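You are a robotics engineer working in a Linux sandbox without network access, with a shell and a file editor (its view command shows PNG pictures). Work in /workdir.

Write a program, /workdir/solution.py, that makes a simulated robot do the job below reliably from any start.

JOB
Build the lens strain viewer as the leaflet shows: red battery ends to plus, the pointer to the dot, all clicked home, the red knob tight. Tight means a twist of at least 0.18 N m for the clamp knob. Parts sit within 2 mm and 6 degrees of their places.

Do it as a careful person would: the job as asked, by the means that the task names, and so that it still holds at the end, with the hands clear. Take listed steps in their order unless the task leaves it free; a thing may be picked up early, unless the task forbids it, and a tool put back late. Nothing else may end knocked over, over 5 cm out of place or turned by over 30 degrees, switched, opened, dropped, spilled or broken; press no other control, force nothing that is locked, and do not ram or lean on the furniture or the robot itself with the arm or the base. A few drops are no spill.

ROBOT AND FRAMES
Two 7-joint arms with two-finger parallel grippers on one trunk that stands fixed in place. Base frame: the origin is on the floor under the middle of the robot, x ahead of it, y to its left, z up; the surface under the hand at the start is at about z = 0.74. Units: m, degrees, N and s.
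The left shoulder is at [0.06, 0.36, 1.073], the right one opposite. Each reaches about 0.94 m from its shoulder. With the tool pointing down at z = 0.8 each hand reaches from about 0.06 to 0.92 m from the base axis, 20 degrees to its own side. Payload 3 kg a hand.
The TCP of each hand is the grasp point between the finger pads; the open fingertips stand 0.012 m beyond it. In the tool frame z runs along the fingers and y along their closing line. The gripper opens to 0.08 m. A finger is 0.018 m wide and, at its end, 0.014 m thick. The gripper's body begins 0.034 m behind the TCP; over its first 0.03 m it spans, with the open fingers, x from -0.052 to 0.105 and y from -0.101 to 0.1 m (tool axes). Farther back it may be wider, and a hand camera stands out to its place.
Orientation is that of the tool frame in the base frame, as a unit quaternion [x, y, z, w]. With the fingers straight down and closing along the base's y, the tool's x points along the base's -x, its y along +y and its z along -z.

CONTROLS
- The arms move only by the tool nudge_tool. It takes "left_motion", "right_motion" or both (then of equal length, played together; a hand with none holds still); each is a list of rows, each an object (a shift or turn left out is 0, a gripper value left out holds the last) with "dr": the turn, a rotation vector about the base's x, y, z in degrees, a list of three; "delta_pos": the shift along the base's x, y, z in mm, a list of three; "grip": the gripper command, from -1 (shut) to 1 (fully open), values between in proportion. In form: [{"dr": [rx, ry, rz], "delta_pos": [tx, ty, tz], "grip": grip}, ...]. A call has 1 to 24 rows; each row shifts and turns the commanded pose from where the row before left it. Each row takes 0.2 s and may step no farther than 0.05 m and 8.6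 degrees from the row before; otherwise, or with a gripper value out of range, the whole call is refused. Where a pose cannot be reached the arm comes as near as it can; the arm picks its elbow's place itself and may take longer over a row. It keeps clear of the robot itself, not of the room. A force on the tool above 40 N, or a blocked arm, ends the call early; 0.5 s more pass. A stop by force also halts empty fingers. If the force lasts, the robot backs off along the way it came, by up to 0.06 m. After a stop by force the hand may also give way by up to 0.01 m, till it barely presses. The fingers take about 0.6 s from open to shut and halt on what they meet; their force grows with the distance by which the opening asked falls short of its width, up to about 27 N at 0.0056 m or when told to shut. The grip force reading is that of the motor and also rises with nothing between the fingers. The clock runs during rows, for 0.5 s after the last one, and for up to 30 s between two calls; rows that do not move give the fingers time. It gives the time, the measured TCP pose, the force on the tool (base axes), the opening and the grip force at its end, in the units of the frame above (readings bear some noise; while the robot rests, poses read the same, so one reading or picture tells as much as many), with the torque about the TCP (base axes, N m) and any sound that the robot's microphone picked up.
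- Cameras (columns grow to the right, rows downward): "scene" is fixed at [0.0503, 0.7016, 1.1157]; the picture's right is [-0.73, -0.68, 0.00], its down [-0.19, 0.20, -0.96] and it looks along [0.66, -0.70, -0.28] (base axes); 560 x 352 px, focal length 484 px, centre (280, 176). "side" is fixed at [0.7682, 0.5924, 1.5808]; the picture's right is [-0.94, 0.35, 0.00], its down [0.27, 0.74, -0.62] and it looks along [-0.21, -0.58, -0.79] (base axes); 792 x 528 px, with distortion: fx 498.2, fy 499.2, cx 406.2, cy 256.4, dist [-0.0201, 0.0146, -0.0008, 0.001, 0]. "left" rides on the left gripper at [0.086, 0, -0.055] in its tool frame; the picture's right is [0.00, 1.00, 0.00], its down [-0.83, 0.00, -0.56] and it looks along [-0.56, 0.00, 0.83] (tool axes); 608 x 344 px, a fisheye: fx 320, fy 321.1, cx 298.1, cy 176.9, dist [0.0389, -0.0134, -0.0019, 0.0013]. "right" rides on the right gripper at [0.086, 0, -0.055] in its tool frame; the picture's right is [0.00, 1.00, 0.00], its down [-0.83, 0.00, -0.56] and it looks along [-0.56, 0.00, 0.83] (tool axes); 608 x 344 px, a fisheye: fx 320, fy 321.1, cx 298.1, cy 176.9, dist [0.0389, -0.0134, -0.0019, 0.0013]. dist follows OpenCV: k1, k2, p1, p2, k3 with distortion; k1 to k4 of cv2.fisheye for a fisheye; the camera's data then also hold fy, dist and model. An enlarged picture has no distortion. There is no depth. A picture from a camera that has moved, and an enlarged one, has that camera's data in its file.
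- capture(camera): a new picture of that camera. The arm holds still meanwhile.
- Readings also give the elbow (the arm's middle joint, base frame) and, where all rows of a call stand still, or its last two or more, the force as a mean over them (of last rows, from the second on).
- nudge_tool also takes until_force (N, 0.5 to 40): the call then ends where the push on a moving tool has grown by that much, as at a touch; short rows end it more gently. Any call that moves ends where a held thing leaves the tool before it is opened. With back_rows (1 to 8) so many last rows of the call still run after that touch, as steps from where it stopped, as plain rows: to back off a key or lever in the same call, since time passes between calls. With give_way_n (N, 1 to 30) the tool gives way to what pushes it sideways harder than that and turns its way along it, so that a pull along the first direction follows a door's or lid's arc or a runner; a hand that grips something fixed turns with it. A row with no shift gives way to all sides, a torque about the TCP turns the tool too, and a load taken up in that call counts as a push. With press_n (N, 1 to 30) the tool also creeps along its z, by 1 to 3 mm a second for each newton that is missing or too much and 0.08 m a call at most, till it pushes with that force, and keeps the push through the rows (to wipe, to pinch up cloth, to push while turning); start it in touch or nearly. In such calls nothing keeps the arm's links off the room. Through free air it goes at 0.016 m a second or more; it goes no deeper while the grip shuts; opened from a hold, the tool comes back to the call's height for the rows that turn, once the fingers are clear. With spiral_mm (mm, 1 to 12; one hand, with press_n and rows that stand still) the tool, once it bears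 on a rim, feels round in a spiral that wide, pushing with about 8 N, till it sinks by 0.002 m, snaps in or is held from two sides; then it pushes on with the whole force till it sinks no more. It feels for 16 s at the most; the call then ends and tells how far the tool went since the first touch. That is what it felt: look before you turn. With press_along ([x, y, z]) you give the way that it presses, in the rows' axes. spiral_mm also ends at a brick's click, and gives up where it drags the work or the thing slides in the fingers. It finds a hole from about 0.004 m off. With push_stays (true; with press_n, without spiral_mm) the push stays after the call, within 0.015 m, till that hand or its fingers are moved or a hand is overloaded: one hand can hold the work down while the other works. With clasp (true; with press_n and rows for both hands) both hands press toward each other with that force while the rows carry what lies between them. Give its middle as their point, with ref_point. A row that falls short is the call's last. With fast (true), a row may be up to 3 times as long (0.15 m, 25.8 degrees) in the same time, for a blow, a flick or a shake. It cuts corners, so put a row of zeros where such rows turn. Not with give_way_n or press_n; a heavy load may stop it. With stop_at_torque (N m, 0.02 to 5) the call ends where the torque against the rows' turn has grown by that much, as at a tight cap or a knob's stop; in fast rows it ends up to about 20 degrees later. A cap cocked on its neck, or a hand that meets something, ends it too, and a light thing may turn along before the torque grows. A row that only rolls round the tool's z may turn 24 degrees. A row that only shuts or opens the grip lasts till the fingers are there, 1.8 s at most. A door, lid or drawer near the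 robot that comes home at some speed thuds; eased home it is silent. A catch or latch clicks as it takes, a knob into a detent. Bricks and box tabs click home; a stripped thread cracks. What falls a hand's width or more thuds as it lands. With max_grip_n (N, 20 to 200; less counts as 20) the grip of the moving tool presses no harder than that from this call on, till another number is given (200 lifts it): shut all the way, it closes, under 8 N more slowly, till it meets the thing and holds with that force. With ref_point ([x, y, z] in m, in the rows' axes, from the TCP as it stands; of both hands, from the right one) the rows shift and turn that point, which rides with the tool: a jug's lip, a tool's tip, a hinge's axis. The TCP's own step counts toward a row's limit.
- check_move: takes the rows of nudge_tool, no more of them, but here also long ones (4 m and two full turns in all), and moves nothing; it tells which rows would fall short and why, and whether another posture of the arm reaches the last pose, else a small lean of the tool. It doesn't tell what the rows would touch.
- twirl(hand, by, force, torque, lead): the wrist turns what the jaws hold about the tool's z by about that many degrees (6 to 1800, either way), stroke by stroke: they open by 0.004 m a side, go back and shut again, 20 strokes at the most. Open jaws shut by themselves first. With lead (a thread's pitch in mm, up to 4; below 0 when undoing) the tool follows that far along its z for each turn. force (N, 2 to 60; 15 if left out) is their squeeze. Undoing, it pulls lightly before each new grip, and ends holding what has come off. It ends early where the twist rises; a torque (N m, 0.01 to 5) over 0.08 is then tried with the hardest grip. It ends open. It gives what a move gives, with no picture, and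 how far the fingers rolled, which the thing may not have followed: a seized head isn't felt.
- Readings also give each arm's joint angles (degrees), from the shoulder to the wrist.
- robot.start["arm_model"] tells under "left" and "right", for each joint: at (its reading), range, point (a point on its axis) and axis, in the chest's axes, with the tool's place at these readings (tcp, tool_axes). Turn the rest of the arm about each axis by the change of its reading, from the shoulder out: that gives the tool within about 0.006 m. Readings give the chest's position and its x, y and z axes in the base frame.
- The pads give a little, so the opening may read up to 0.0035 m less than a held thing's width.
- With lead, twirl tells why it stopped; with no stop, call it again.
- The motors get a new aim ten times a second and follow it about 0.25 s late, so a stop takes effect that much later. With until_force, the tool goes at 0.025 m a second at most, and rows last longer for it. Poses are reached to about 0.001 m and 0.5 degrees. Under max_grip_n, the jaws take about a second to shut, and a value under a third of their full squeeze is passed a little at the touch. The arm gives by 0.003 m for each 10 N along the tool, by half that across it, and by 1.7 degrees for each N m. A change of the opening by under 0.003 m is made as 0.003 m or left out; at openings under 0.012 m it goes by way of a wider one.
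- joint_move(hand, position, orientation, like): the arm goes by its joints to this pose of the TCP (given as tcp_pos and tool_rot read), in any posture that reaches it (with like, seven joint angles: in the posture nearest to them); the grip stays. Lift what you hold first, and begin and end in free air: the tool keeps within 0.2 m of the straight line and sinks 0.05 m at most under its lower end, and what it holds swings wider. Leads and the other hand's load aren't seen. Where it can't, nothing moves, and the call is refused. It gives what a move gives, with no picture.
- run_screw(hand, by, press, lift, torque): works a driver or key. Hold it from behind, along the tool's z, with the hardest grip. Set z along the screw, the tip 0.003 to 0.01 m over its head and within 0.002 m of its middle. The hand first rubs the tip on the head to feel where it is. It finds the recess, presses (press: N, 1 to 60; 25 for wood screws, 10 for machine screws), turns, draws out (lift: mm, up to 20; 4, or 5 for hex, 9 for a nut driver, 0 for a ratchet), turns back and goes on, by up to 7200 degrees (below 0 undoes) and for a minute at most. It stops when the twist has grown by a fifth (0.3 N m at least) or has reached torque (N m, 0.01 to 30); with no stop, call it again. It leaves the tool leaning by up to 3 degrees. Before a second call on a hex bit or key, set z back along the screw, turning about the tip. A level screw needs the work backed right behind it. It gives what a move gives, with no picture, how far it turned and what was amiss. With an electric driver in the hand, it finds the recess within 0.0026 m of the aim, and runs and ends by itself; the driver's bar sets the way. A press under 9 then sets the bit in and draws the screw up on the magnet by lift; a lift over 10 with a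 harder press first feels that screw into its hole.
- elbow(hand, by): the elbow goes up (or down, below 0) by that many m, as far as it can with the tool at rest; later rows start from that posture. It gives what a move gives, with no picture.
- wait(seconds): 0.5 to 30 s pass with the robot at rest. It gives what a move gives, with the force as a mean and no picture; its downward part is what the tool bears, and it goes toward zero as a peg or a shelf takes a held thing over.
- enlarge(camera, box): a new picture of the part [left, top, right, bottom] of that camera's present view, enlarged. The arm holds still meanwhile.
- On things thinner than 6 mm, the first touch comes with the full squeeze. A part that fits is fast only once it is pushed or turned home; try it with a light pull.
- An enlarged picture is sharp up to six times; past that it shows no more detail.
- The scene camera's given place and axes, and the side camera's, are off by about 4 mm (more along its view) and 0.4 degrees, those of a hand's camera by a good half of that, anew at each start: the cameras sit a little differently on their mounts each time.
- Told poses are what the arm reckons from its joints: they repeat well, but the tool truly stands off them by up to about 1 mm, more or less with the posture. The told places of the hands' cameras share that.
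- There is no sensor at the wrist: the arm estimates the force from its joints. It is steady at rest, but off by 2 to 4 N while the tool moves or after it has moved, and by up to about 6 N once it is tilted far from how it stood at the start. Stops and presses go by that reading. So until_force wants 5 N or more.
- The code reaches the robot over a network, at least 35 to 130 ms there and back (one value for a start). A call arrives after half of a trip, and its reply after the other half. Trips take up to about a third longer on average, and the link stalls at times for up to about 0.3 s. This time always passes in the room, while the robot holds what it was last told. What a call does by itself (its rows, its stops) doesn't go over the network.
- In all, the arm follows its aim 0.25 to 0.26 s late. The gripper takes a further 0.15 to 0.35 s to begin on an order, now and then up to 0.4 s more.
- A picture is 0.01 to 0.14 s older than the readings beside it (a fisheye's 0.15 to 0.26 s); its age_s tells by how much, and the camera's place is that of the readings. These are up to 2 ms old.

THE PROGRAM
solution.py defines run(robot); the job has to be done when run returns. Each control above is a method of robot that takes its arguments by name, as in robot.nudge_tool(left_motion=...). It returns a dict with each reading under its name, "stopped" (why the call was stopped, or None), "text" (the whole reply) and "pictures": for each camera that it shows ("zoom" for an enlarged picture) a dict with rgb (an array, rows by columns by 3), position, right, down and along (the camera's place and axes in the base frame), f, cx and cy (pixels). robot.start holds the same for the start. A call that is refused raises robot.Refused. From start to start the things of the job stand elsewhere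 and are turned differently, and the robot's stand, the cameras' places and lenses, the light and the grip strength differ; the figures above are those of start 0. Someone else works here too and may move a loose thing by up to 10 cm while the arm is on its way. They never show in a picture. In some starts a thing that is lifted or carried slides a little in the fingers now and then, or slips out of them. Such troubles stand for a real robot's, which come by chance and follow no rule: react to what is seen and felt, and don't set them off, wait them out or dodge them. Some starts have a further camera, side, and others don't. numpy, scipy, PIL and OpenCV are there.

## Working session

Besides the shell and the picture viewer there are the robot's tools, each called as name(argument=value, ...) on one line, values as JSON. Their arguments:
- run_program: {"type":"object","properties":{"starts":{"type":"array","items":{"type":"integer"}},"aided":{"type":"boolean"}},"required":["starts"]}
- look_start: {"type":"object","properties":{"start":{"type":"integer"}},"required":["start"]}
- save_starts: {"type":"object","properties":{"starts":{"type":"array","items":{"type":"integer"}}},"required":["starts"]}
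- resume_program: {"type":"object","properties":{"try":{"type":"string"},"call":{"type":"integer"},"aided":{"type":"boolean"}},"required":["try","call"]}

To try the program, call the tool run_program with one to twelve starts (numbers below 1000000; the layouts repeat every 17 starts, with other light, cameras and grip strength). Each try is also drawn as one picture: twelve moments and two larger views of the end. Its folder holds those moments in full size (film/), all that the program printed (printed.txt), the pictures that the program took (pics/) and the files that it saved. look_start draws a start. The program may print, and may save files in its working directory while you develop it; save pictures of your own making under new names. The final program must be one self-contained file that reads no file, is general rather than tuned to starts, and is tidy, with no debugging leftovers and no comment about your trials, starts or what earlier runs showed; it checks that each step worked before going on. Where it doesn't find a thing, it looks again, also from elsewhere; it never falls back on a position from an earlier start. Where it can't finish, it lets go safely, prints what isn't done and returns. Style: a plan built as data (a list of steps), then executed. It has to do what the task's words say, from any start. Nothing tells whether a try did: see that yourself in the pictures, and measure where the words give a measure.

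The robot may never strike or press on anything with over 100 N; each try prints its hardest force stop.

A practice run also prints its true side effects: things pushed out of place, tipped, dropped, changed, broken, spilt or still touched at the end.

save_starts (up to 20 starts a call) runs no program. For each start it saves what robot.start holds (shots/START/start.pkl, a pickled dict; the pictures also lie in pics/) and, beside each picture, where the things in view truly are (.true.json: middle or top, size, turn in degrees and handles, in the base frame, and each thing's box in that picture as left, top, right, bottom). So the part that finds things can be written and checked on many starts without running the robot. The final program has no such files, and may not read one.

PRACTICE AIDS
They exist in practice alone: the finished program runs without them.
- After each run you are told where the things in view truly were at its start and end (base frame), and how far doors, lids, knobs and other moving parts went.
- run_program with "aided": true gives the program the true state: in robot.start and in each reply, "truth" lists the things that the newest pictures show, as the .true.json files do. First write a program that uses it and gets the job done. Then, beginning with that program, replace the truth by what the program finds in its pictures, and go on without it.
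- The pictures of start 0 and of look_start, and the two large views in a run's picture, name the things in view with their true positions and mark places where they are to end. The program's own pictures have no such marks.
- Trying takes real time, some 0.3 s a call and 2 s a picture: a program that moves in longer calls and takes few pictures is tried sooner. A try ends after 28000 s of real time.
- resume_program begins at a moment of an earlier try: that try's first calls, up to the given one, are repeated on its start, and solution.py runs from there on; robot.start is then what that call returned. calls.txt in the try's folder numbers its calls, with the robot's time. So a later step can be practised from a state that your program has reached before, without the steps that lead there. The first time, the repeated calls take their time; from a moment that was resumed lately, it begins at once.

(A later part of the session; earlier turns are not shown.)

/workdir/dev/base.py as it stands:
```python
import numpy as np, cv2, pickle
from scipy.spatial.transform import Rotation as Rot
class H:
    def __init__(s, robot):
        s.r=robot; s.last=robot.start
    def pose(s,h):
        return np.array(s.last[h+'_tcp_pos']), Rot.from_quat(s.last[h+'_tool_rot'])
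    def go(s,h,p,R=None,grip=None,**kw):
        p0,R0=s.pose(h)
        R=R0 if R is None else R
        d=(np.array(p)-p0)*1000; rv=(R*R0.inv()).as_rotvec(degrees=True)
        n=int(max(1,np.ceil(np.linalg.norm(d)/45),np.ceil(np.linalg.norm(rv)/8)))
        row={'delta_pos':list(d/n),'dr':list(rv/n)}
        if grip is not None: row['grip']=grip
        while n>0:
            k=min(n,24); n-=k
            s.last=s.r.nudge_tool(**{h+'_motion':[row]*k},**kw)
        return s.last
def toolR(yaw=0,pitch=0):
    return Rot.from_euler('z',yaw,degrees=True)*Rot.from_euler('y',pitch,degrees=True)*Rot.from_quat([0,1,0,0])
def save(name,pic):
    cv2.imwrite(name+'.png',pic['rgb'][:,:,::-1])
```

run_program(starts=[0], aided=true)

```text
start 0: the program ran to its end; ended at 3 s after 11 calls; force stops 0; side effects: none; picture: runs/003_start0/film.png
truly, at the start (base frame, m): diffuser cup middle [0.573, -0.337, 0.766], turned 91.0 degrees; teal filter ring middle [0.618, -0.41, 0.757], turned 25.0 degrees; filter arm middle [0.724, 0.327, 0.771], turned -90.0 degrees; yellow filter ring middle [0.768, -0.153, 0.757], turned -171.0 degrees; eyepiece middle [0.738, -0.425, 0.762], turned 6.0 degrees; battery middle [0.496, 0.246, 0.747], turned -68.0 degrees; battery middle [0.527, 0.183, 0.759], turned -126.0 degrees; battery cover middle [0.625, 0.266, 0.761], turned 72.0 degrees; lamp module middle [0.814, -0.254, 0.751], turned -55.0 degrees; square column middle [0.719, 0.205, 0.821], turned -90.0 degrees; clamp knob middle [0.673, -0.139, 0.75], turned 157.0 degrees; dimmer knob middle [0.643, -0.341, 0.76], turned -157.0 degrees; right strain viewer parts board middle [0.645, -0.278, 0.75], turned -85.0 degrees; left strain viewer parts board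 middle [0.649, 0.285, 0.755], turned -90.0 degrees; viewer housing middle [0.679, 0.005, 0.764], turned -90.0 degrees
truly, at the end (base frame, m): diffuser cup middle [0.573, -0.337, 0.766], turned 91.0 degrees; teal filter ring middle [0.618, -0.41, 0.757], turned 25.0 degrees; filter arm middle [0.724, 0.327, 0.771], turned -90.0 degrees; yellow filter ring middle [0.768, -0.153, 0.757], turned -171.0 degrees; eyepiece middle [0.738, -0.425, 0.762], turned 6.0 degrees; battery middle [0.496, 0.246, 0.747], turned -68.0 degrees; battery middle [0.527, 0.183, 0.759], turned -126.0 degrees; battery cover middle [0.625, 0.266, 0.761], turned 72.0 degrees; lamp module middle [0.814, -0.254, 0.751], turned -55.0 degrees; square column middle [0.719, 0.205, 0.821], turned -90.0 degrees; clamp knob middle [0.673, -0.139, 0.75], turned 157.0 degrees; dimmer knob middle [0.643, -0.341, 0.76], turned -157.0 degrees; viewer housing middle [0.679, 0.005, 0.764], turned -90.0 degrees; strain viewer leaflet middle [0.975, -0.009, 0.873], turned -91.0 degrees; right strain viewer parts board middle [0.645, -0.278, 0.75], turned -85.0 degrees; left strain viewer parts board middle [0.649, 0.285, 0.755], turned -90.0 degrees
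': (608, 608, 3)}
5.99 times; it has an f, cx and cy of its own {'position': array([0.639 , 0.0203, 1.0648]), 'right': array([ 0.0061,  1.    , -0.0021]), 'down': array([ 4.355e-01, -8.000e-04,  9.002e-01]), 'along': array([ 0.9002, -0.0064, -0.4355]), 'f': 1916.7, 'cx': 230.2, 'cy': 346.2, 'age_s': 0.239, 'rgb': (608, 608, 3)}
5.44 times; it has an f, cx and cy of its own {'position': array([0.639 , 0.0201, 1.0647]), 'right': array([ 0.006 ,  1.    , -0.0023]), 'down': array([ 4.350e-01, -5.000e-04,  9.005e-01]), 'along': array([ 0.9004, -0.0063, -0.4349]), 'f': 1740.3, 'cx': -284.7, 'cy': 344.7, 'age_s': 0.238, 'rgb': (608, 608, 3)}
5.52 times; it has an f, cx and cy of its own {'position': array([0.6389, 0.02  , 1.0645]), 'right': array([ 0.0061,  1.    , -0.0023]), 'down': array([ 4.349e-01, -6.000e-04,  9.005e-01]), 'along': array([ 0.9005, -0.0064, -0.4349]), 'f': 1767.4, 'cx': 763.4, 'cy': -8.9, 'age_s': 0.238, 'rgb': (608, 608, 3)}
5.88 times; it has an f, cx and cy of its own {'position': array([0.6389, 0.0201, 1.0645]), 'right': array([ 0.0061,  1.    , -0.0021]), 'down': array([ 4.349e-01, -8.000e-04,  9.005e-01]), 'along': array([ 0.9005, -0.0064, -0.4349]), 'f': 1882.3, 'cx': 230.2, 'cy': -17.4, 'age_s': 0.215, 'rgb': (608, 608, 3)}
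5.28 times; it has an f, cx and cy of its own {'position': array([0.6389, 0.02  , 1.0644]), 'right': array([ 0.0062,  1.    , -0.002 ]), 'down': array([ 4.349e-01, -9.000e-04,  9.005e-01]), 'along': array([ 0.9004, -0.0064, -0.4349]), 'f': 1688.4, 'cx': -276.3, 'cy': -0.9, 'age_s': 0.214, 'rgb': (608, 608, 3)}
5.21 times; it has an f, cx and cy of its own {'position': array([0.6389, 0.0201, 1.0643]), 'right': array([ 0.0063,  1.    , -0.002 ]), 'down': array([ 4.350e-01, -9.000e-04,  9.004e-01]), 'along': array([ 0.9004, -0.0065, -0.435 ]), 'f': 1667.8, 'cx': 756.8, 'cy': -340.3, 'age_s': 0.224, 'rgb': (608, 608, 3)}
5.62 times; it has an f, cx and cy of its own {'position': array([0.6389, 0.0201, 1.0643]), 'right': array([ 0.0063,  1.    , -0.002 ]), 'down': array([ 0.4351, -0.001 ,  0.9004]), 'along': array([ 0.9004, -0.0065, -0.4351]), 'f': 1797.7, 'cx': 230.3, 'cy': -370.0, 'age_s': 0.247, 'rgb': (608, 608, 3)}
4.93 times; it has an f, cx and cy of its own {'position': array([0.6389, 0.0201, 1.0643]), 'right': array([ 0.0063,  1.    , -0.0019]), 'down': array([ 0.4351, -0.0011,  0.9004]), 'along': array([ 0.9003, -0.0065, -0.4351]), 'f': 1578.7, 'cx': -262.6, 'cy': -317.2, 'age_s': 0.247, 'rgb': (608, 608, 3)}
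```

```bash
cd /workdir; ls runs/003_start0/pics; python3 - <<'E'
import json,cv2,numpy as np,glob
fs=sorted(glob.glob('runs/003_start0/pics/*zoom.png'))
F=1900
out=np.zeros((1500,2000,3),np.uint8)
for f in fs:
    j=json.load(open(f[:-4]+'.json')); im=cv2.imread(f)
    s=F/j['f']
    M=np.array([[s,0,1000-j['cx']*s],[0,s,500-j['cy']*s]])
    w=cv2.warpAffine(im,M,(2000,1500)); m=cv2.warpAffine(np.ones(im.shape[:2],np.uint8),M,(2000,1500),flags=cv2.INTER_NEAREST)
    m=cv2.erode(m,np.ones((5,5)))
    out[m>0]=w[m>0]
cv2.imwrite('pics/leaf.png',out[::-1,::-1])
E
```

```text
000_left.json
000_left.png
000_right.json
000_right.png
000_scene.json
000_scene.png
000_side.json
000_side.png
002_left.json
002_left.png
003_zoom.json
003_zoom.png
004_zoom.json
004_zoom.png
005_zoom.json
005_zoom.png
006_zoom.json
006_zoom.png
007_zoom.json
007_zoom.png
008_zoom.json
008_zoom.png
009_zoom.json
009_zoom.png
010_zoom.json
010_zoom.png
011_zoom.json
011_zoom.png
```

View /workdir/pics/leaf.png

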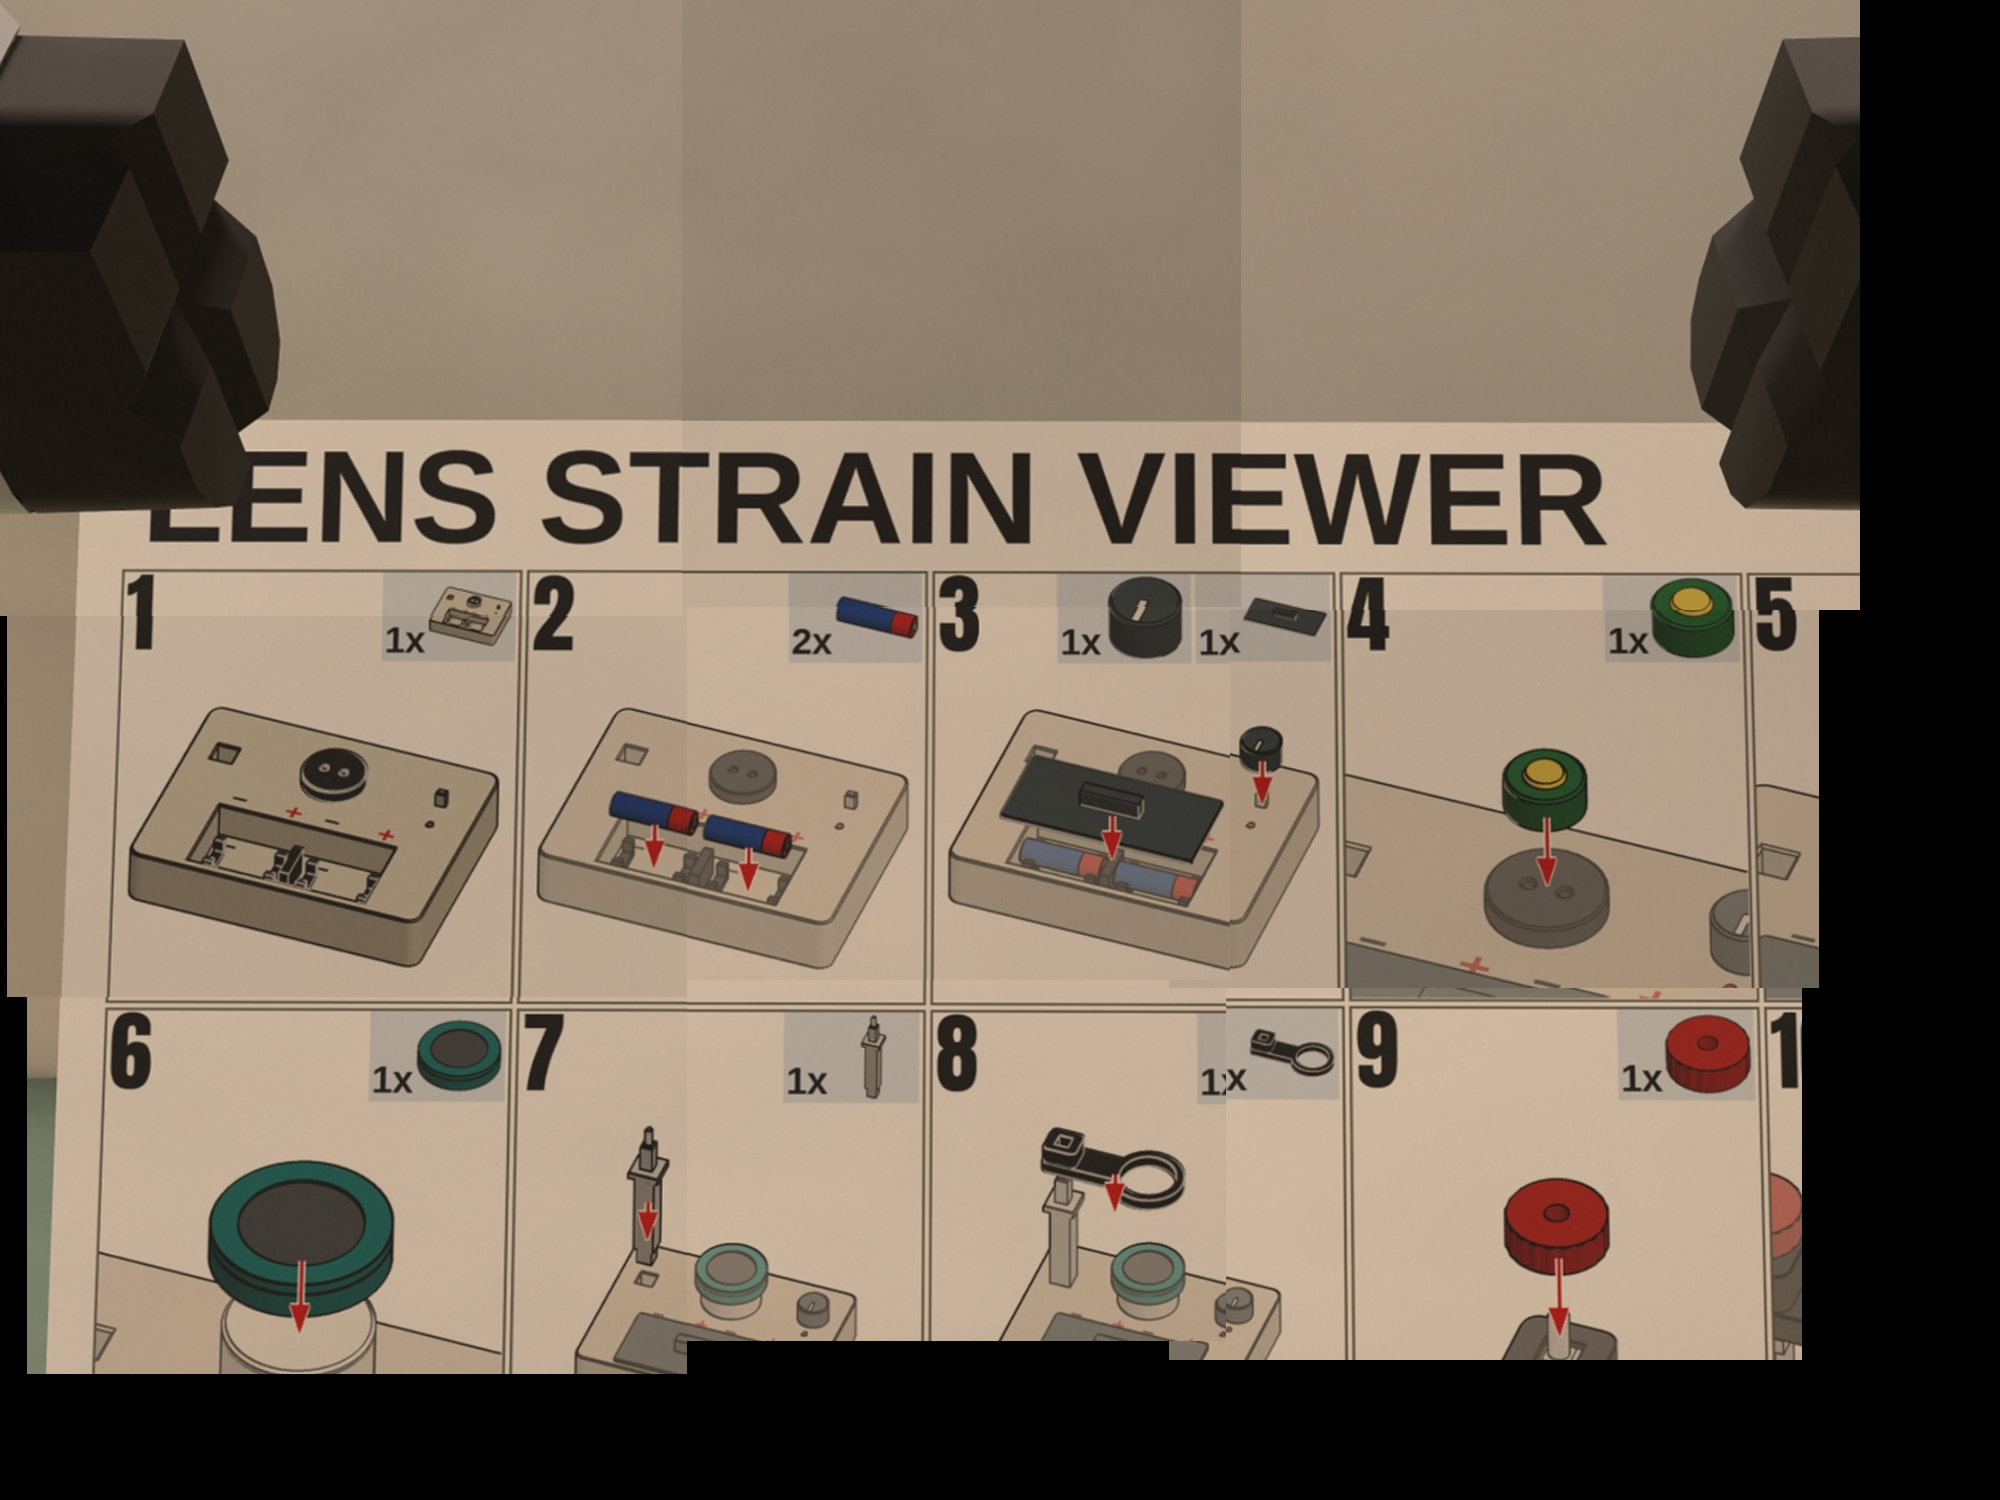

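```bash
cd /workdir; cat >> dev/base.py <<'E'
def proj(pic,P):
    d=np.array(P)-pic['position']
    x,y,z=d@pic['right'],d@pic['down'],d@pic['along']
    if pic.get('model')=='fisheye':
        r=np.hypot(x,y)+1e-12; th=np.arctan2(r,z); k=pic['dist']
        td=th*(1+k[0]*th**2+k[1]*th**4+k[2]*th**6+k[3]*th**8)
        return pic['cx']+pic['f']*td*x/r, pic['cy']+pic['fy']*td*y/r
    return pic['cx']+pic['f']*x/z, pic['cy']+pic['f']*y/z
CAMP=np.array([0.086,0,-0.055]); CAMA=np.array([-0.5625,0,0.8268])
def aim(P,dist,yaw,pitch):
    R=toolR(yaw,pitch)
    return np.array(P)-R.apply(CAMP+CAMA*dist),R
def zoomc(robot,cam,half,c=(298,177)):
    return robot.enlarge(camera=cam,box=[int(c[0]-half),int(c[1]-half),int(c[0]+half),int(c[1]+half)])['pictures']['zoom']
E
cat dev/base.py > solution.py; cat >> solution.py <<'E'
def run(robot):
    h=H(robot)
    r=h.go('left',[0.74,0.0,1.04],toolR(0,-20))
    r=robot.capture(camera='left')
    for y in (60,130):
        for x in (160,255,350):
            r=robot.enlarge(camera='left',box=[x,y,x+100,y+100])
    T={t['name']:t for t in robot.start['truth']}
    h.go('left',[0.55,0.2,1.05],toolR(0,0))
    for n,views in [('viewer housing',[(0.25,0,34,140),(0.25,-60,0,140)]),('square column',[(0.2,0,-15,130),(0.25,0,34,80)]),('filter arm',[(0.2,0,34,110),(0.2,0,-10,110)]),('battery cover',[(0.2,0,0,110)])]:
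        for d,yaw,pitch,half in views:
            p,R=aim(T[n]['centre'],d,yaw,pitch)
            h.go('left',[p[0],p[1],1.05],R); h.go('left',p,R)
            save('v_%s_%d_%d'%(n.replace(' ','_'),yaw,pitch),zoomc(robot,'left',half))
            h.go('left',[p[0],p[1],1.05],R)
    h.go('left',[0.5,0.3,1.05],toolR(0,0))
    for n in ['diffuser cup','teal filter ring','yellow filter ring','eyepiece','lamp module','clamp knob','dimmer knob']:
        for d,yaw,pitch,half in [(0.2,0,20,55),(0.22,0,-15,55)]:
            p,R=aim(T[n]['centre'],d,yaw,pitch)
            h.go('right',p,R)
            save('v_%s_%d_%d'%(n.replace(' ','_'),yaw,pitch),zoomc(robot,'right',half))
E
```

```text
(no output)
```

run_program(starts=[0], aided=true)

```text
start 0: the program ran to its end; ended at 67 s after 66 calls; force stops 0; side effects: none; picture: runs/004_start0/film.png
truly, at the start (base frame, m): diffuser cup middle [0.573, -0.337, 0.766], turned 91.0 degrees; teal filter ring middle [0.618, -0.41, 0.757], turned 25.0 degrees; filter arm middle [0.724, 0.327, 0.771], turned -90.0 degrees; yellow filter ring middle [0.768, -0.153, 0.757], turned -171.0 degrees; eyepiece middle [0.738, -0.425, 0.762], turned 6.0 degrees; battery middle [0.496, 0.246, 0.747], turned -68.0 degrees; battery middle [0.527, 0.183, 0.759], turned -126.0 degrees; battery cover middle [0.625, 0.266, 0.761], turned 72.0 degrees; lamp module middle [0.814, -0.254, 0.751], turned -55.0 degrees; square column middle [0.719, 0.205, 0.821], turned -90.0 degrees; clamp knob middle [0.673, -0.139, 0.75], turned 157.0 degrees; dimmer knob middle [0.643, -0.341, 0.76], turned -157.0 degrees; right strain viewer parts board middle [0.645, -0.278, 0.75], turned -85.0 degrees; left strain viewer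 parts board middle [0.649, 0.285, 0.755], turned -90.0 degrees; viewer housing middle [0.679, 0.005, 0.764], turned -90.0 degrees
truly, at the end (base frame, m): diffuser cup middle [0.573, -0.337, 0.766], turned 91.0 degrees; teal filter ring middle [0.618, -0.41, 0.757], turned 25.0 degrees; filter arm middle [0.724, 0.327, 0.771], turned -90.0 degrees; yellow filter ring middle [0.768, -0.153, 0.757], turned -171.0 degrees; eyepiece middle [0.738, -0.425, 0.762], turned 6.0 degrees; battery middle [0.496, 0.246, 0.747], turned -68.0 degrees; battery middle [0.527, 0.183, 0.759], turned -126.0 degrees; battery cover middle [0.625, 0.266, 0.761], turned 72.0 degrees; lamp module middle [0.814, -0.254, 0.751], turned -55.0 degrees; square column middle [0.719, 0.205, 0.821], turned -90.0 degrees; clamp knob middle [0.673, -0.139, 0.75], turned 157.0 degrees; dimmer knob middle [0.643, -0.341, 0.76], turned -157.0 degrees; right strain viewer parts board middle [0.645, -0.278, 0.75], turned -85.0 degrees; left strain viewer parts board middle [0.649, 0.285, 0.755], turned -90.0 degrees; viewer housing middle [0.679, 0.005, 0.764], turned -90.0 degrees
```

```bash
cd /workdir; ls runs/004_start0 runs/004_start0/pics | head -80; cat > dev/mont.py <<'E'
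import cv2,numpy as np,sys
def mont(files,out,cols=3,size=500,rot=False,label=True):
    ims=[]
    for f in files:
        im=cv2.imread(f) if isinstance(f,str) else f
        if rot: im=im[::-1,::-1]
        s=size/max(im.shape[:2]); im=cv2.resize(im,None,fx=s,fy=s,interpolation=cv2.INTER_AREA if s<1 else cv2.INTER_CUBIC)
        ims.append(im)
        if label and isinstance(f,str): cv2.putText(im,f.split('/')[-1][:-4],(3,14),0,0.45,(0,255,255),1)
    H=max(i.shape[0] for i in ims); W=max(i.shape[1] for i in ims)
    rows=(len(ims)+cols-1)//cols
    o=np.zeros((rows*H,cols*W,3),np.uint8)
    for k,im in enumerate(ims): o[k//cols*H:k//cols*H+im.shape[0],k%cols*W:k%cols*W+im.shape[1]]=im
    cv2.imwrite(out,o)
if __name__=='__main__':
    mont(sys.argv[4:],sys.argv[1],int(sys.argv[2]),abs(int(sys.argv[3])),rot=int(sys.argv[3])<0)
E
python3 dev/mont.py pics/m.png 3 -500 runs/004_start0/pics/00{8,7,6,5,4,3}_zoom.png
python3 dev/mont.py pics/m2.png 3 -600 runs/004_start0/v_{viewer,square,filter_arm}*.png
python3 dev/mont.py pics/m3.png 5 -380 runs/004_start0/v_{battery,diff,teal,yell,eye,lamp,clamp,dimm}*.png
```

```text
runs/004_start0:
calls.txt
film
film.png
pics
printed.txt
solution.py
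v_battery_cover_0_0.png
v_clamp_knob_0_-15.png
v_clamp_knob_0_20.png
v_diffuser_cup_0_-15.png
v_diffuser_cup_0_20.png
v_dimmer_knob_0_-15.png
v_dimmer_knob_0_20.png
v_eyepiece_0_-15.png
v_eyepiece_0_20.png
v_filter_arm_0_-10.png
v_filter_arm_0_34.png
v_lamp_module_0_-15.png
v_lamp_module_0_20.png
v_square_column_0_-15.png
v_square_column_0_34.png
v_teal_filter_ring_0_-15.png
v_teal_filter_ring_0_20.png
v_viewer_housing_-60_0.png
v_viewer_housing_0_34.png
v_yellow_filter_ring_0_-15.png
v_yellow_filter_ring_0_20.png

runs/004_start0/pics:
000_left.json
000_left.png
000_right.json
000_right.png
000_scene.json
000_scene.png
000_side.json
000_side.png
002_left.json
002_left.png
003_zoom.json
003_zoom.png
004_zoom.json
004_zoom.png
005_zoom.json
005_zoom.png
006_zoom.json
006_zoom.png
007_zoom.json
007_zoom.png
008_zoom.json
008_zoom.png
013_zoom.json
013_zoom.png
018_zoom.json
018_zoom.png
023_zoom.json
023_zoom.png
027_zoom.json
027_zoom.png
032_zoom.json
032_zoom.png
037_zoom.json
037_zoom.png
042_zoom.json
042_zoom.png
047_zoom.json
047_zoom.png
049_zoom.json
049_zoom.png
051_zoom.json
051_zoom.png
054_zoom.json
054_zoom.png
056_zoom.json
056_zoom.png
058_zoom.json
058_zoom.png
061_zoom.json
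061_zoom.png
```

View /workdir/pics/m.png

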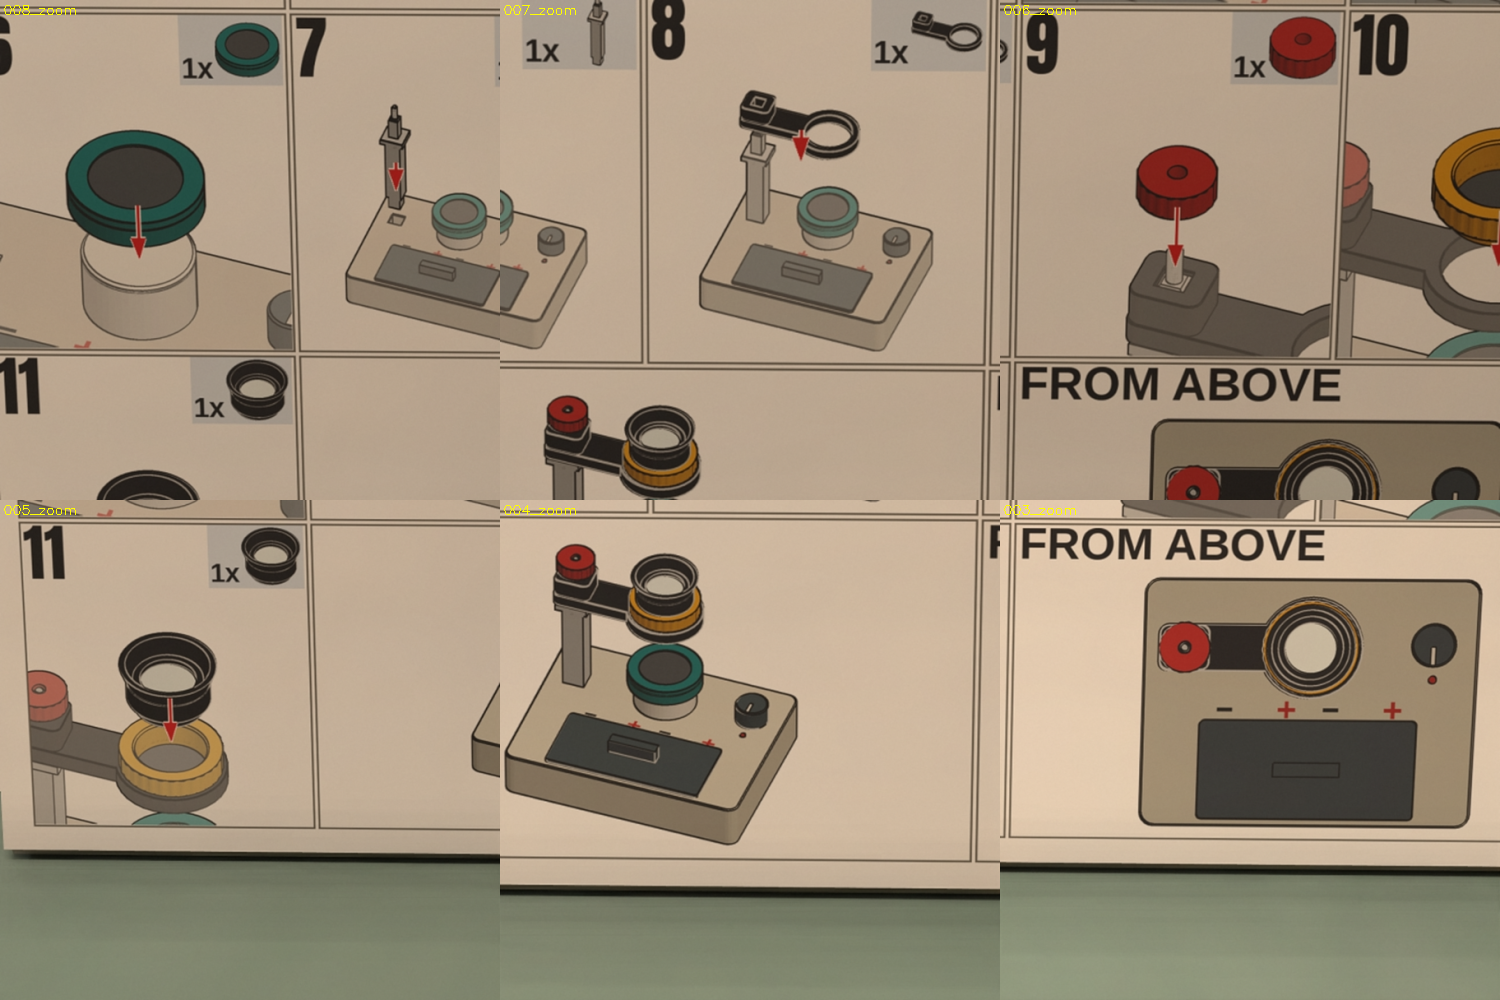

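View /workdir/pics/m2.png

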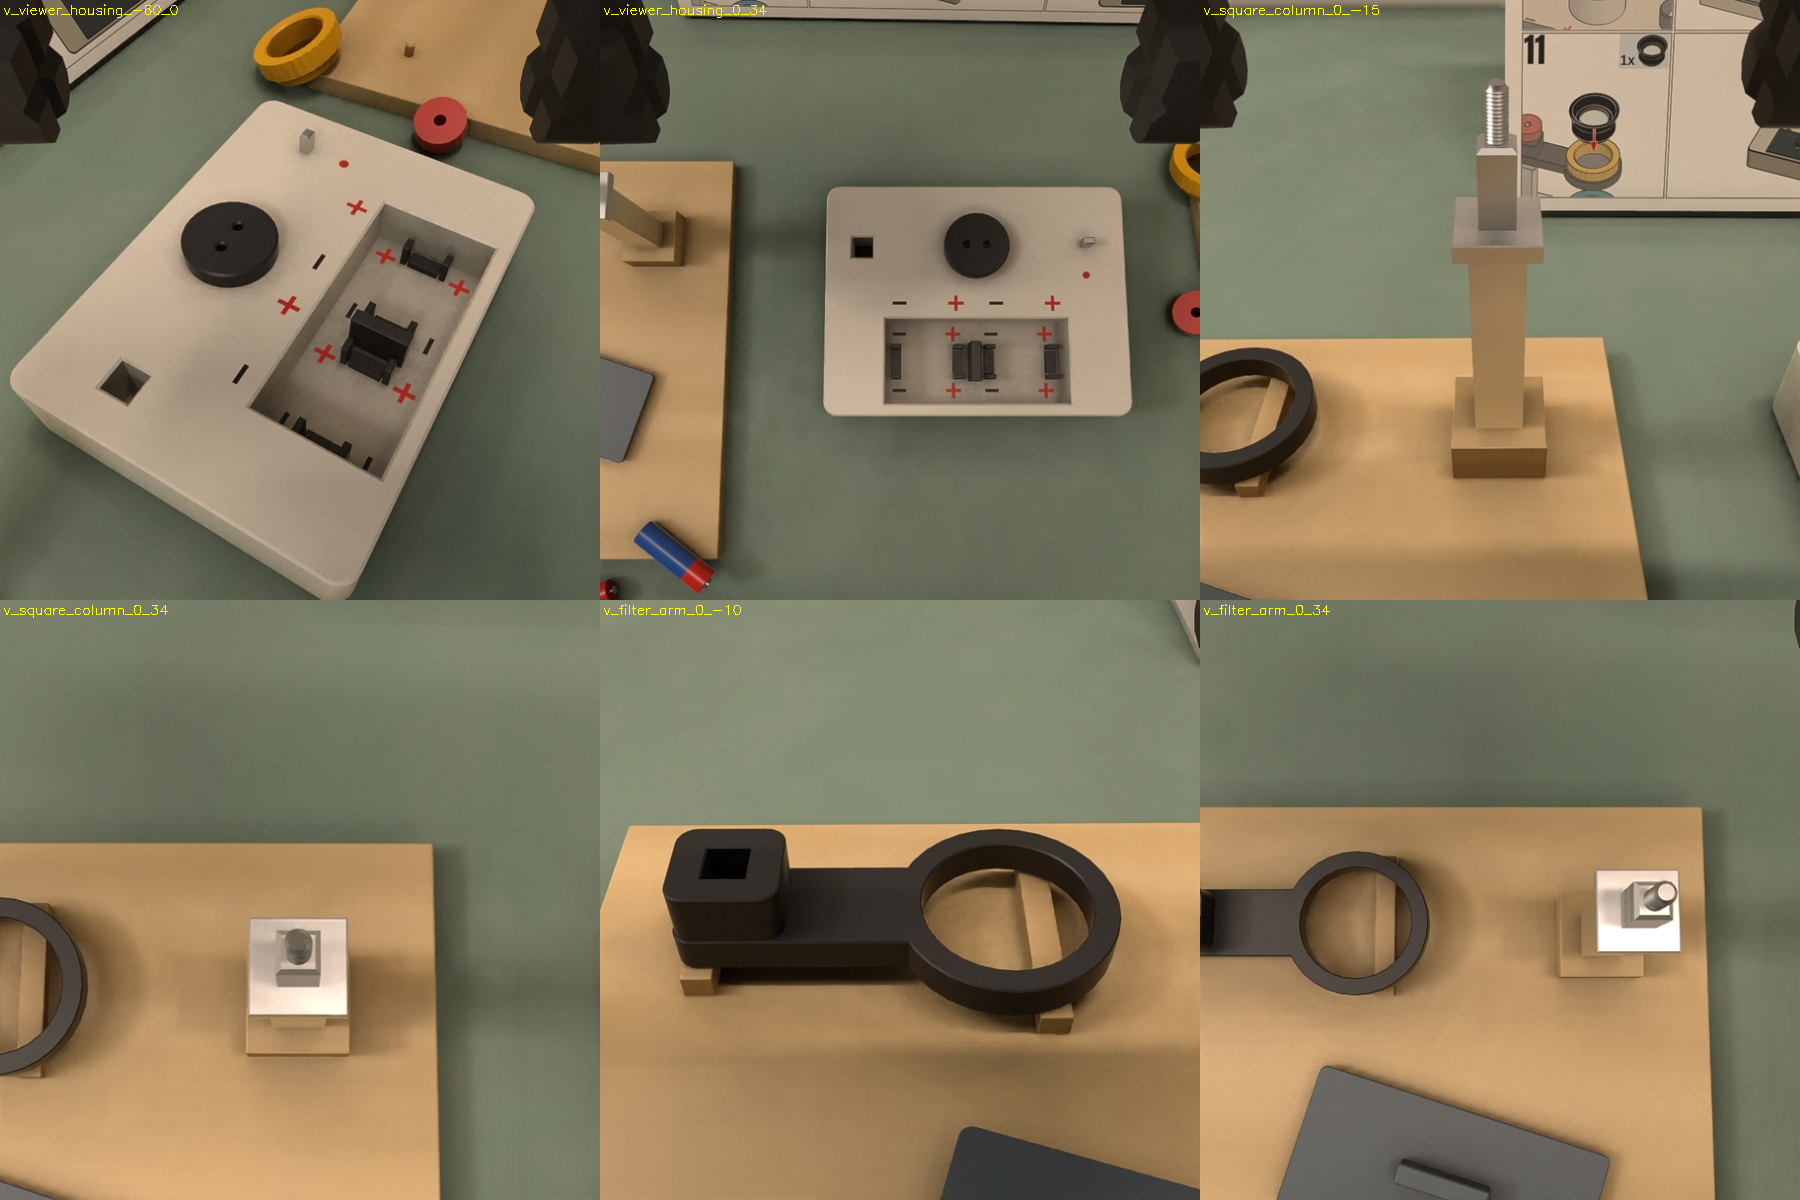

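View /workdir/pics/m3.png

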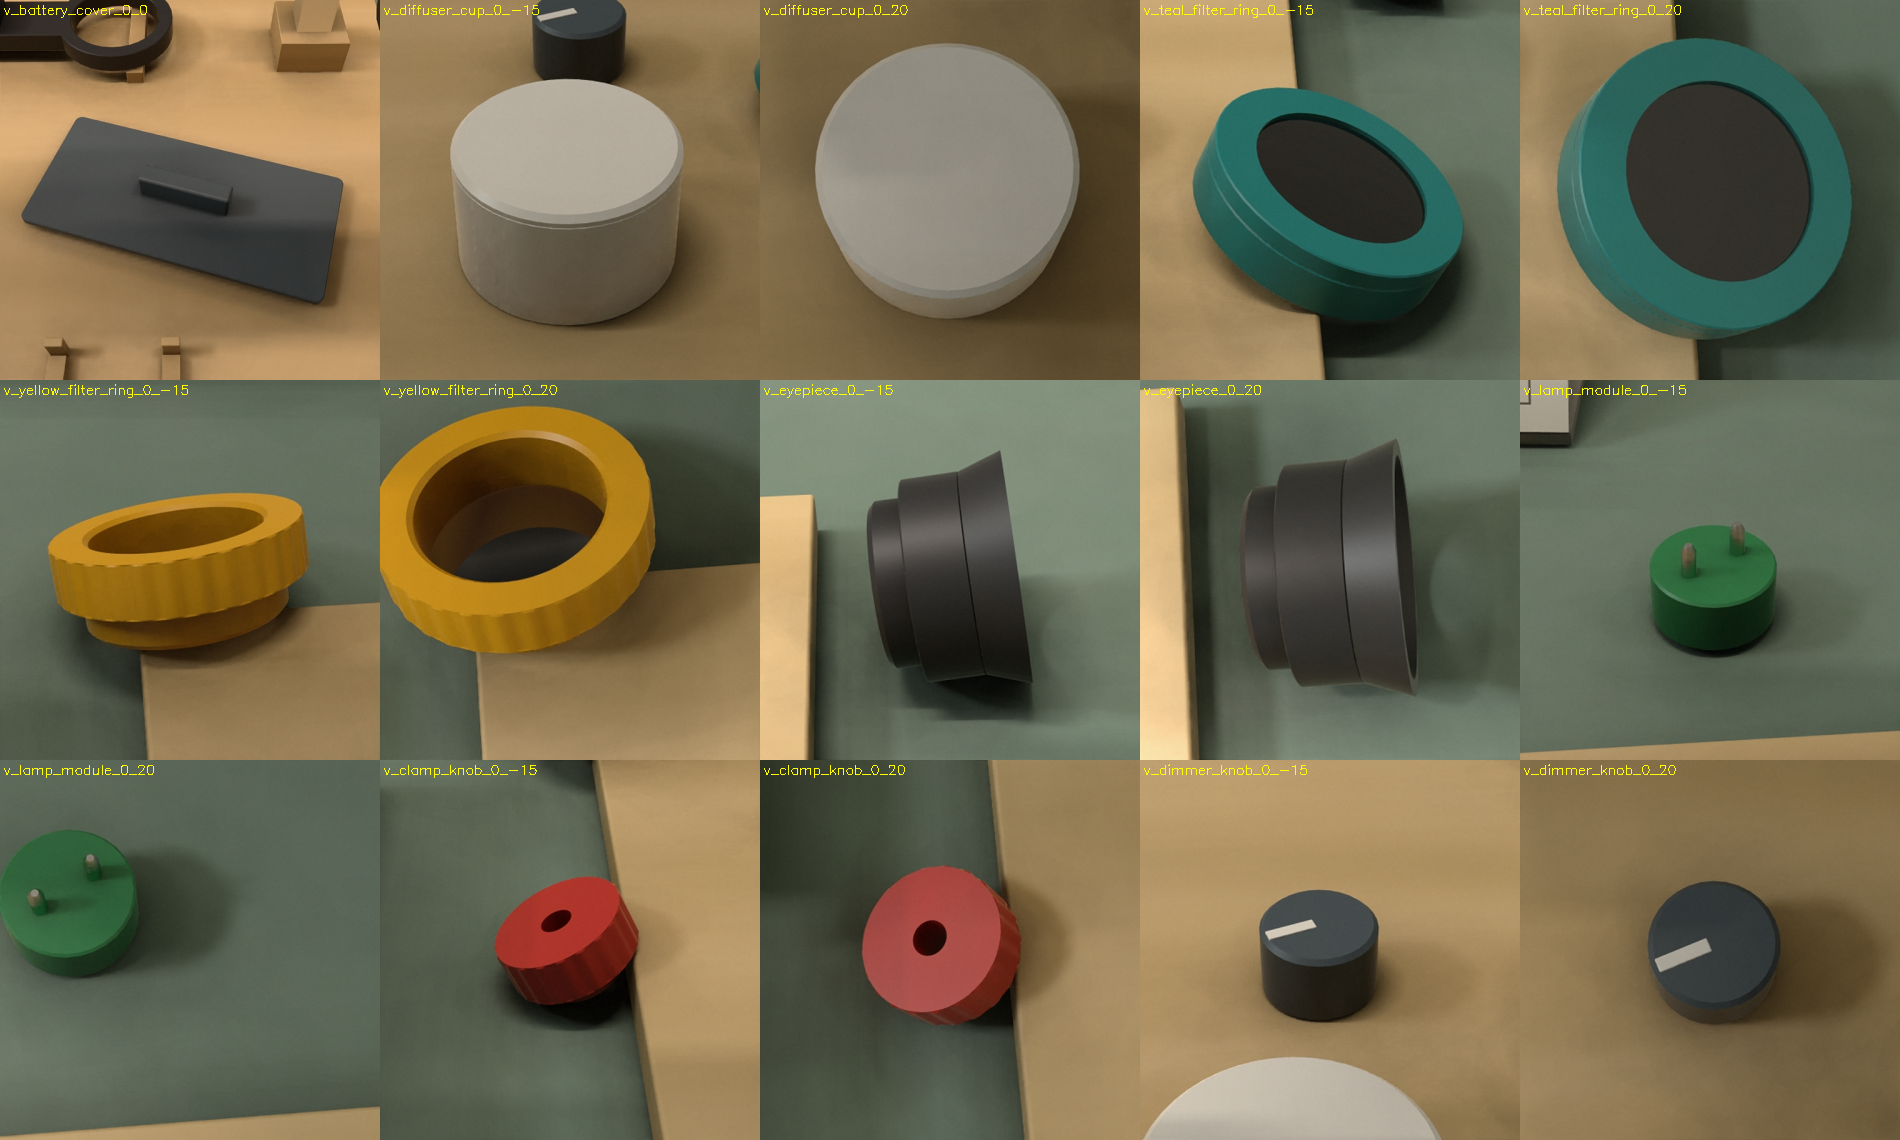

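```bash
cd /workdir; python3 - <<'E'
import sys,pickle,cv2,numpy as np; sys.path.insert(0,'dev')
from mont import mont
ims=[]
for s in range(17):
    st=pickle.load(open(f'shots/{s}/start.pkl','rb'))
    im=st['pictures']['side']['rgb'][:,:,::-1].copy(); cv2.putText(im,str(s),(5,40),0,1.3,(0,255,255),2); ims.append(im)
    print(s,st['left_tcp_pos'],st['right_tcp_pos'],st['chest position'],st['chest axes'][0],[ (c,p['rgb'].shape[:2],p['f'],p.get('model')) for c,p in st['pictures'].items()])
mont(ims[1:],'pics/m.png',4,480)
E
```

```text
0 [0.5095, 0.2332, 1.0763] [0.512, -0.2734, 1.051] [-0.0002, 0.0002, 1.0731] [1.0, 0.0004, 0.0] [('scene', (352, 560), 483.6, None), ('right', (344, 608), 320.0, 'fisheye'), ('left', (344, 608), 320.0, 'fisheye'), ('side', (528, 792), 498.2, 'radial')]
1 [0.5229, 0.1876, 1.009] [0.496, -0.2704, 0.9907] [0.0, -0.0, 1.073] [1.0, 0.0004, 0.0] [('scene', (352, 560), 433.2, None), ('right', (344, 608), 320.0, 'fisheye'), ('left', (344, 608), 320.0, 'fisheye'), ('side', (528, 792), 518.7, 'radial')]
2 [0.5431, 0.2501, 0.9908] [0.5904, -0.239, 1.0087] [0.0001, -0.0001, 1.073] [1.0, 0.0, 0.0] [('scene', (352, 560), 270.2, None), ('right', (344, 608), 320.0, 'fisheye'), ('left', (344, 608), 320.0, 'fisheye'), ('side', (528, 792), 607.1, 'radial')]
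3 [0.6503, 0.2044, 1.0965] [0.6434, -0.2264, 1.0048] [-0.0001, -0.0001, 1.073] [1.0, 0.0004, 0.0] [('scene', (352, 560), 483.6, None), ('right', (344, 608), 320.0, 'fisheye'), ('left', (344, 608), 320.0, 'fisheye'), ('side', (528, 792), 707.8, 'radial')]
4 [0.5633, 0.2253, 1.0492] [0.5255, -0.2503, 1.0852] [-0.0001, -0.0, 1.0728] [1.0, 0.0004, 0.0] [('scene', (352, 560), 483.6, None), ('right', (344, 608), 320.0, 'fisheye'), ('left', (344, 608), 320.0, 'fisheye'), ('side', (528, 792), 490.5, 'radial')]
5 [0.5498, 0.2501, 1.0444] [0.6024, -0.2302, 1.0245] [0.0001, 0.0001, 1.0732] [1.0, 0.0, 0.0] [('scene', (352, 560), 483.6, None), ('right', (344, 608), 320.0, 'fisheye'), ('left', (344, 608), 320.0, 'fisheye'), ('side', (528, 792), 707.8, 'radial')]
6 [0.562, 0.3543, 1.0359] [0.6577, -0.1574, 1.028] [0.0001, 0.0001, 1.0731] [1.0, 0.0, 0.0] [('scene', (352, 560), 467.7, None), ('right', (344, 608), 320.0, 'fisheye'), ('left', (344, 608), 320.0, 'fisheye'), ('side', (528, 792), 549.2, 'radial')]
7 [0.5147, 0.1343, 1.0357] [0.4484, -0.268, 1.0737] [0.0001, -0.0, 1.0728] [1.0, 0.0004, 0.0] [('scene', (352, 560), 483.6, None), ('right', (344, 608), 320.0, 'fisheye'), ('left', (344, 608), 320.0, 'fisheye'), ('side', (528, 792), 496.8, 'radial')]
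8 [0.5347, 0.1454, 1.0823] [0.5398, -0.2593, 1.0911] [0.0001, 0.0, 1.0732] [1.0, 0.0, 0.0] [('scene', (352, 560), 460.4, None), ('right', (344, 608), 320.0, 'fisheye'), ('left', (344, 608), 320.0, 'fisheye'), ('side', (528, 792), 707.8, 'radial')]
9 [0.5842, 0.1714, 1.0488] [0.4798, -0.3049, 1.0764] [-0.0, 0.0, 1.0732] [1.0, 0.0004, 0.0] [('scene', (352, 560), 483.6, None), ('right', (344, 608), 320.0, 'fisheye'), ('left', (344, 608), 320.0, 'fisheye'), ('side', (528, 792), 542.0, 'radial')]
10 [0.5634, 0.118, 1.0] [0.4358, -0.3833, 1.0568] [0.0001, -0.0, 1.0731] [1.0, 0.0004, 0.0] [('scene', (352, 560), 483.6, None), ('right', (344, 608), 320.0, 'fisheye'), ('left', (344, 608), 320.0, 'fisheye'), ('side', (528, 792), 707.8, 'radial')]
11 [0.5629, 0.1935, 1.0281] [0.4772, -0.2295, 1.0249] [-0.0001, -0.0002, 1.073] [1.0, 0.0004, 0.0] [('scene', (352, 560), 438.2, None), ('right', (344, 608), 320.0, 'fisheye'), ('left', (344, 608), 320.0, 'fisheye'), ('side', (528, 792), 648.4, 'radial')]
12 [0.4798, 0.2458, 1.0499] [0.6236, -0.2618, 1.0956] [0.0, -0.0, 1.0729] [1.0, 0.0004, 0.0] [('scene', (352, 560), 444.8, None), ('right', (344, 608), 320.0, 'fisheye'), ('left', (344, 608), 320.0, 'fisheye'), ('side', (528, 792), 508.2, 'radial')]
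13 [0.5889, 0.286, 1.046] [0.5733, -0.1811, 0.9948] [-0.0001, -0.0001, 1.073] [1.0, 0.0, 0.0] [('scene', (352, 560), 441.3, None), ('right', (344, 608), 320.0, 'fisheye'), ('left', (344, 608), 320.0, 'fisheye'), ('side', (528, 792), 707.8, 'radial')]
14 [0.5055, 0.218, 1.0322] [0.5012, -0.2475, 1.0747] [0.0001, 0.0002, 1.073] [1.0, 0.0004, 0.0] [('scene', (352, 560), 483.6, None), ('right', (344, 608), 320.0, 'fisheye'), ('left', (344, 608), 320.0, 'fisheye'), ('side', (528, 792), 582.3, 'radial')]
15 [0.6094, 0.3408, 1.0698] [0.62, -0.2723, 1.0838] [0.0002, 0.0, 1.073] [1.0, 0.0004, 0.0] [('scene', (352, 560), 483.6, None), ('right', (344, 608), 320.0, 'fisheye'), ('left', (344, 608), 320.0, 'fisheye'), ('side', (528, 792), 554.9, 'radial')]
16 [0.5667, 0.21, 1.0397] [0.5827, -0.3417, 1.062] [-0.0002, 0.0001, 1.073] [1.0, 0.0004, 0.0] [('scene', (352, 560), 442.6, None), ('right', (344, 608), 320.0, 'fisheye'), ('left', (344, 608), 320.0, 'fisheye'), ('side', (528, 792), 564.6, 'radial')]
```

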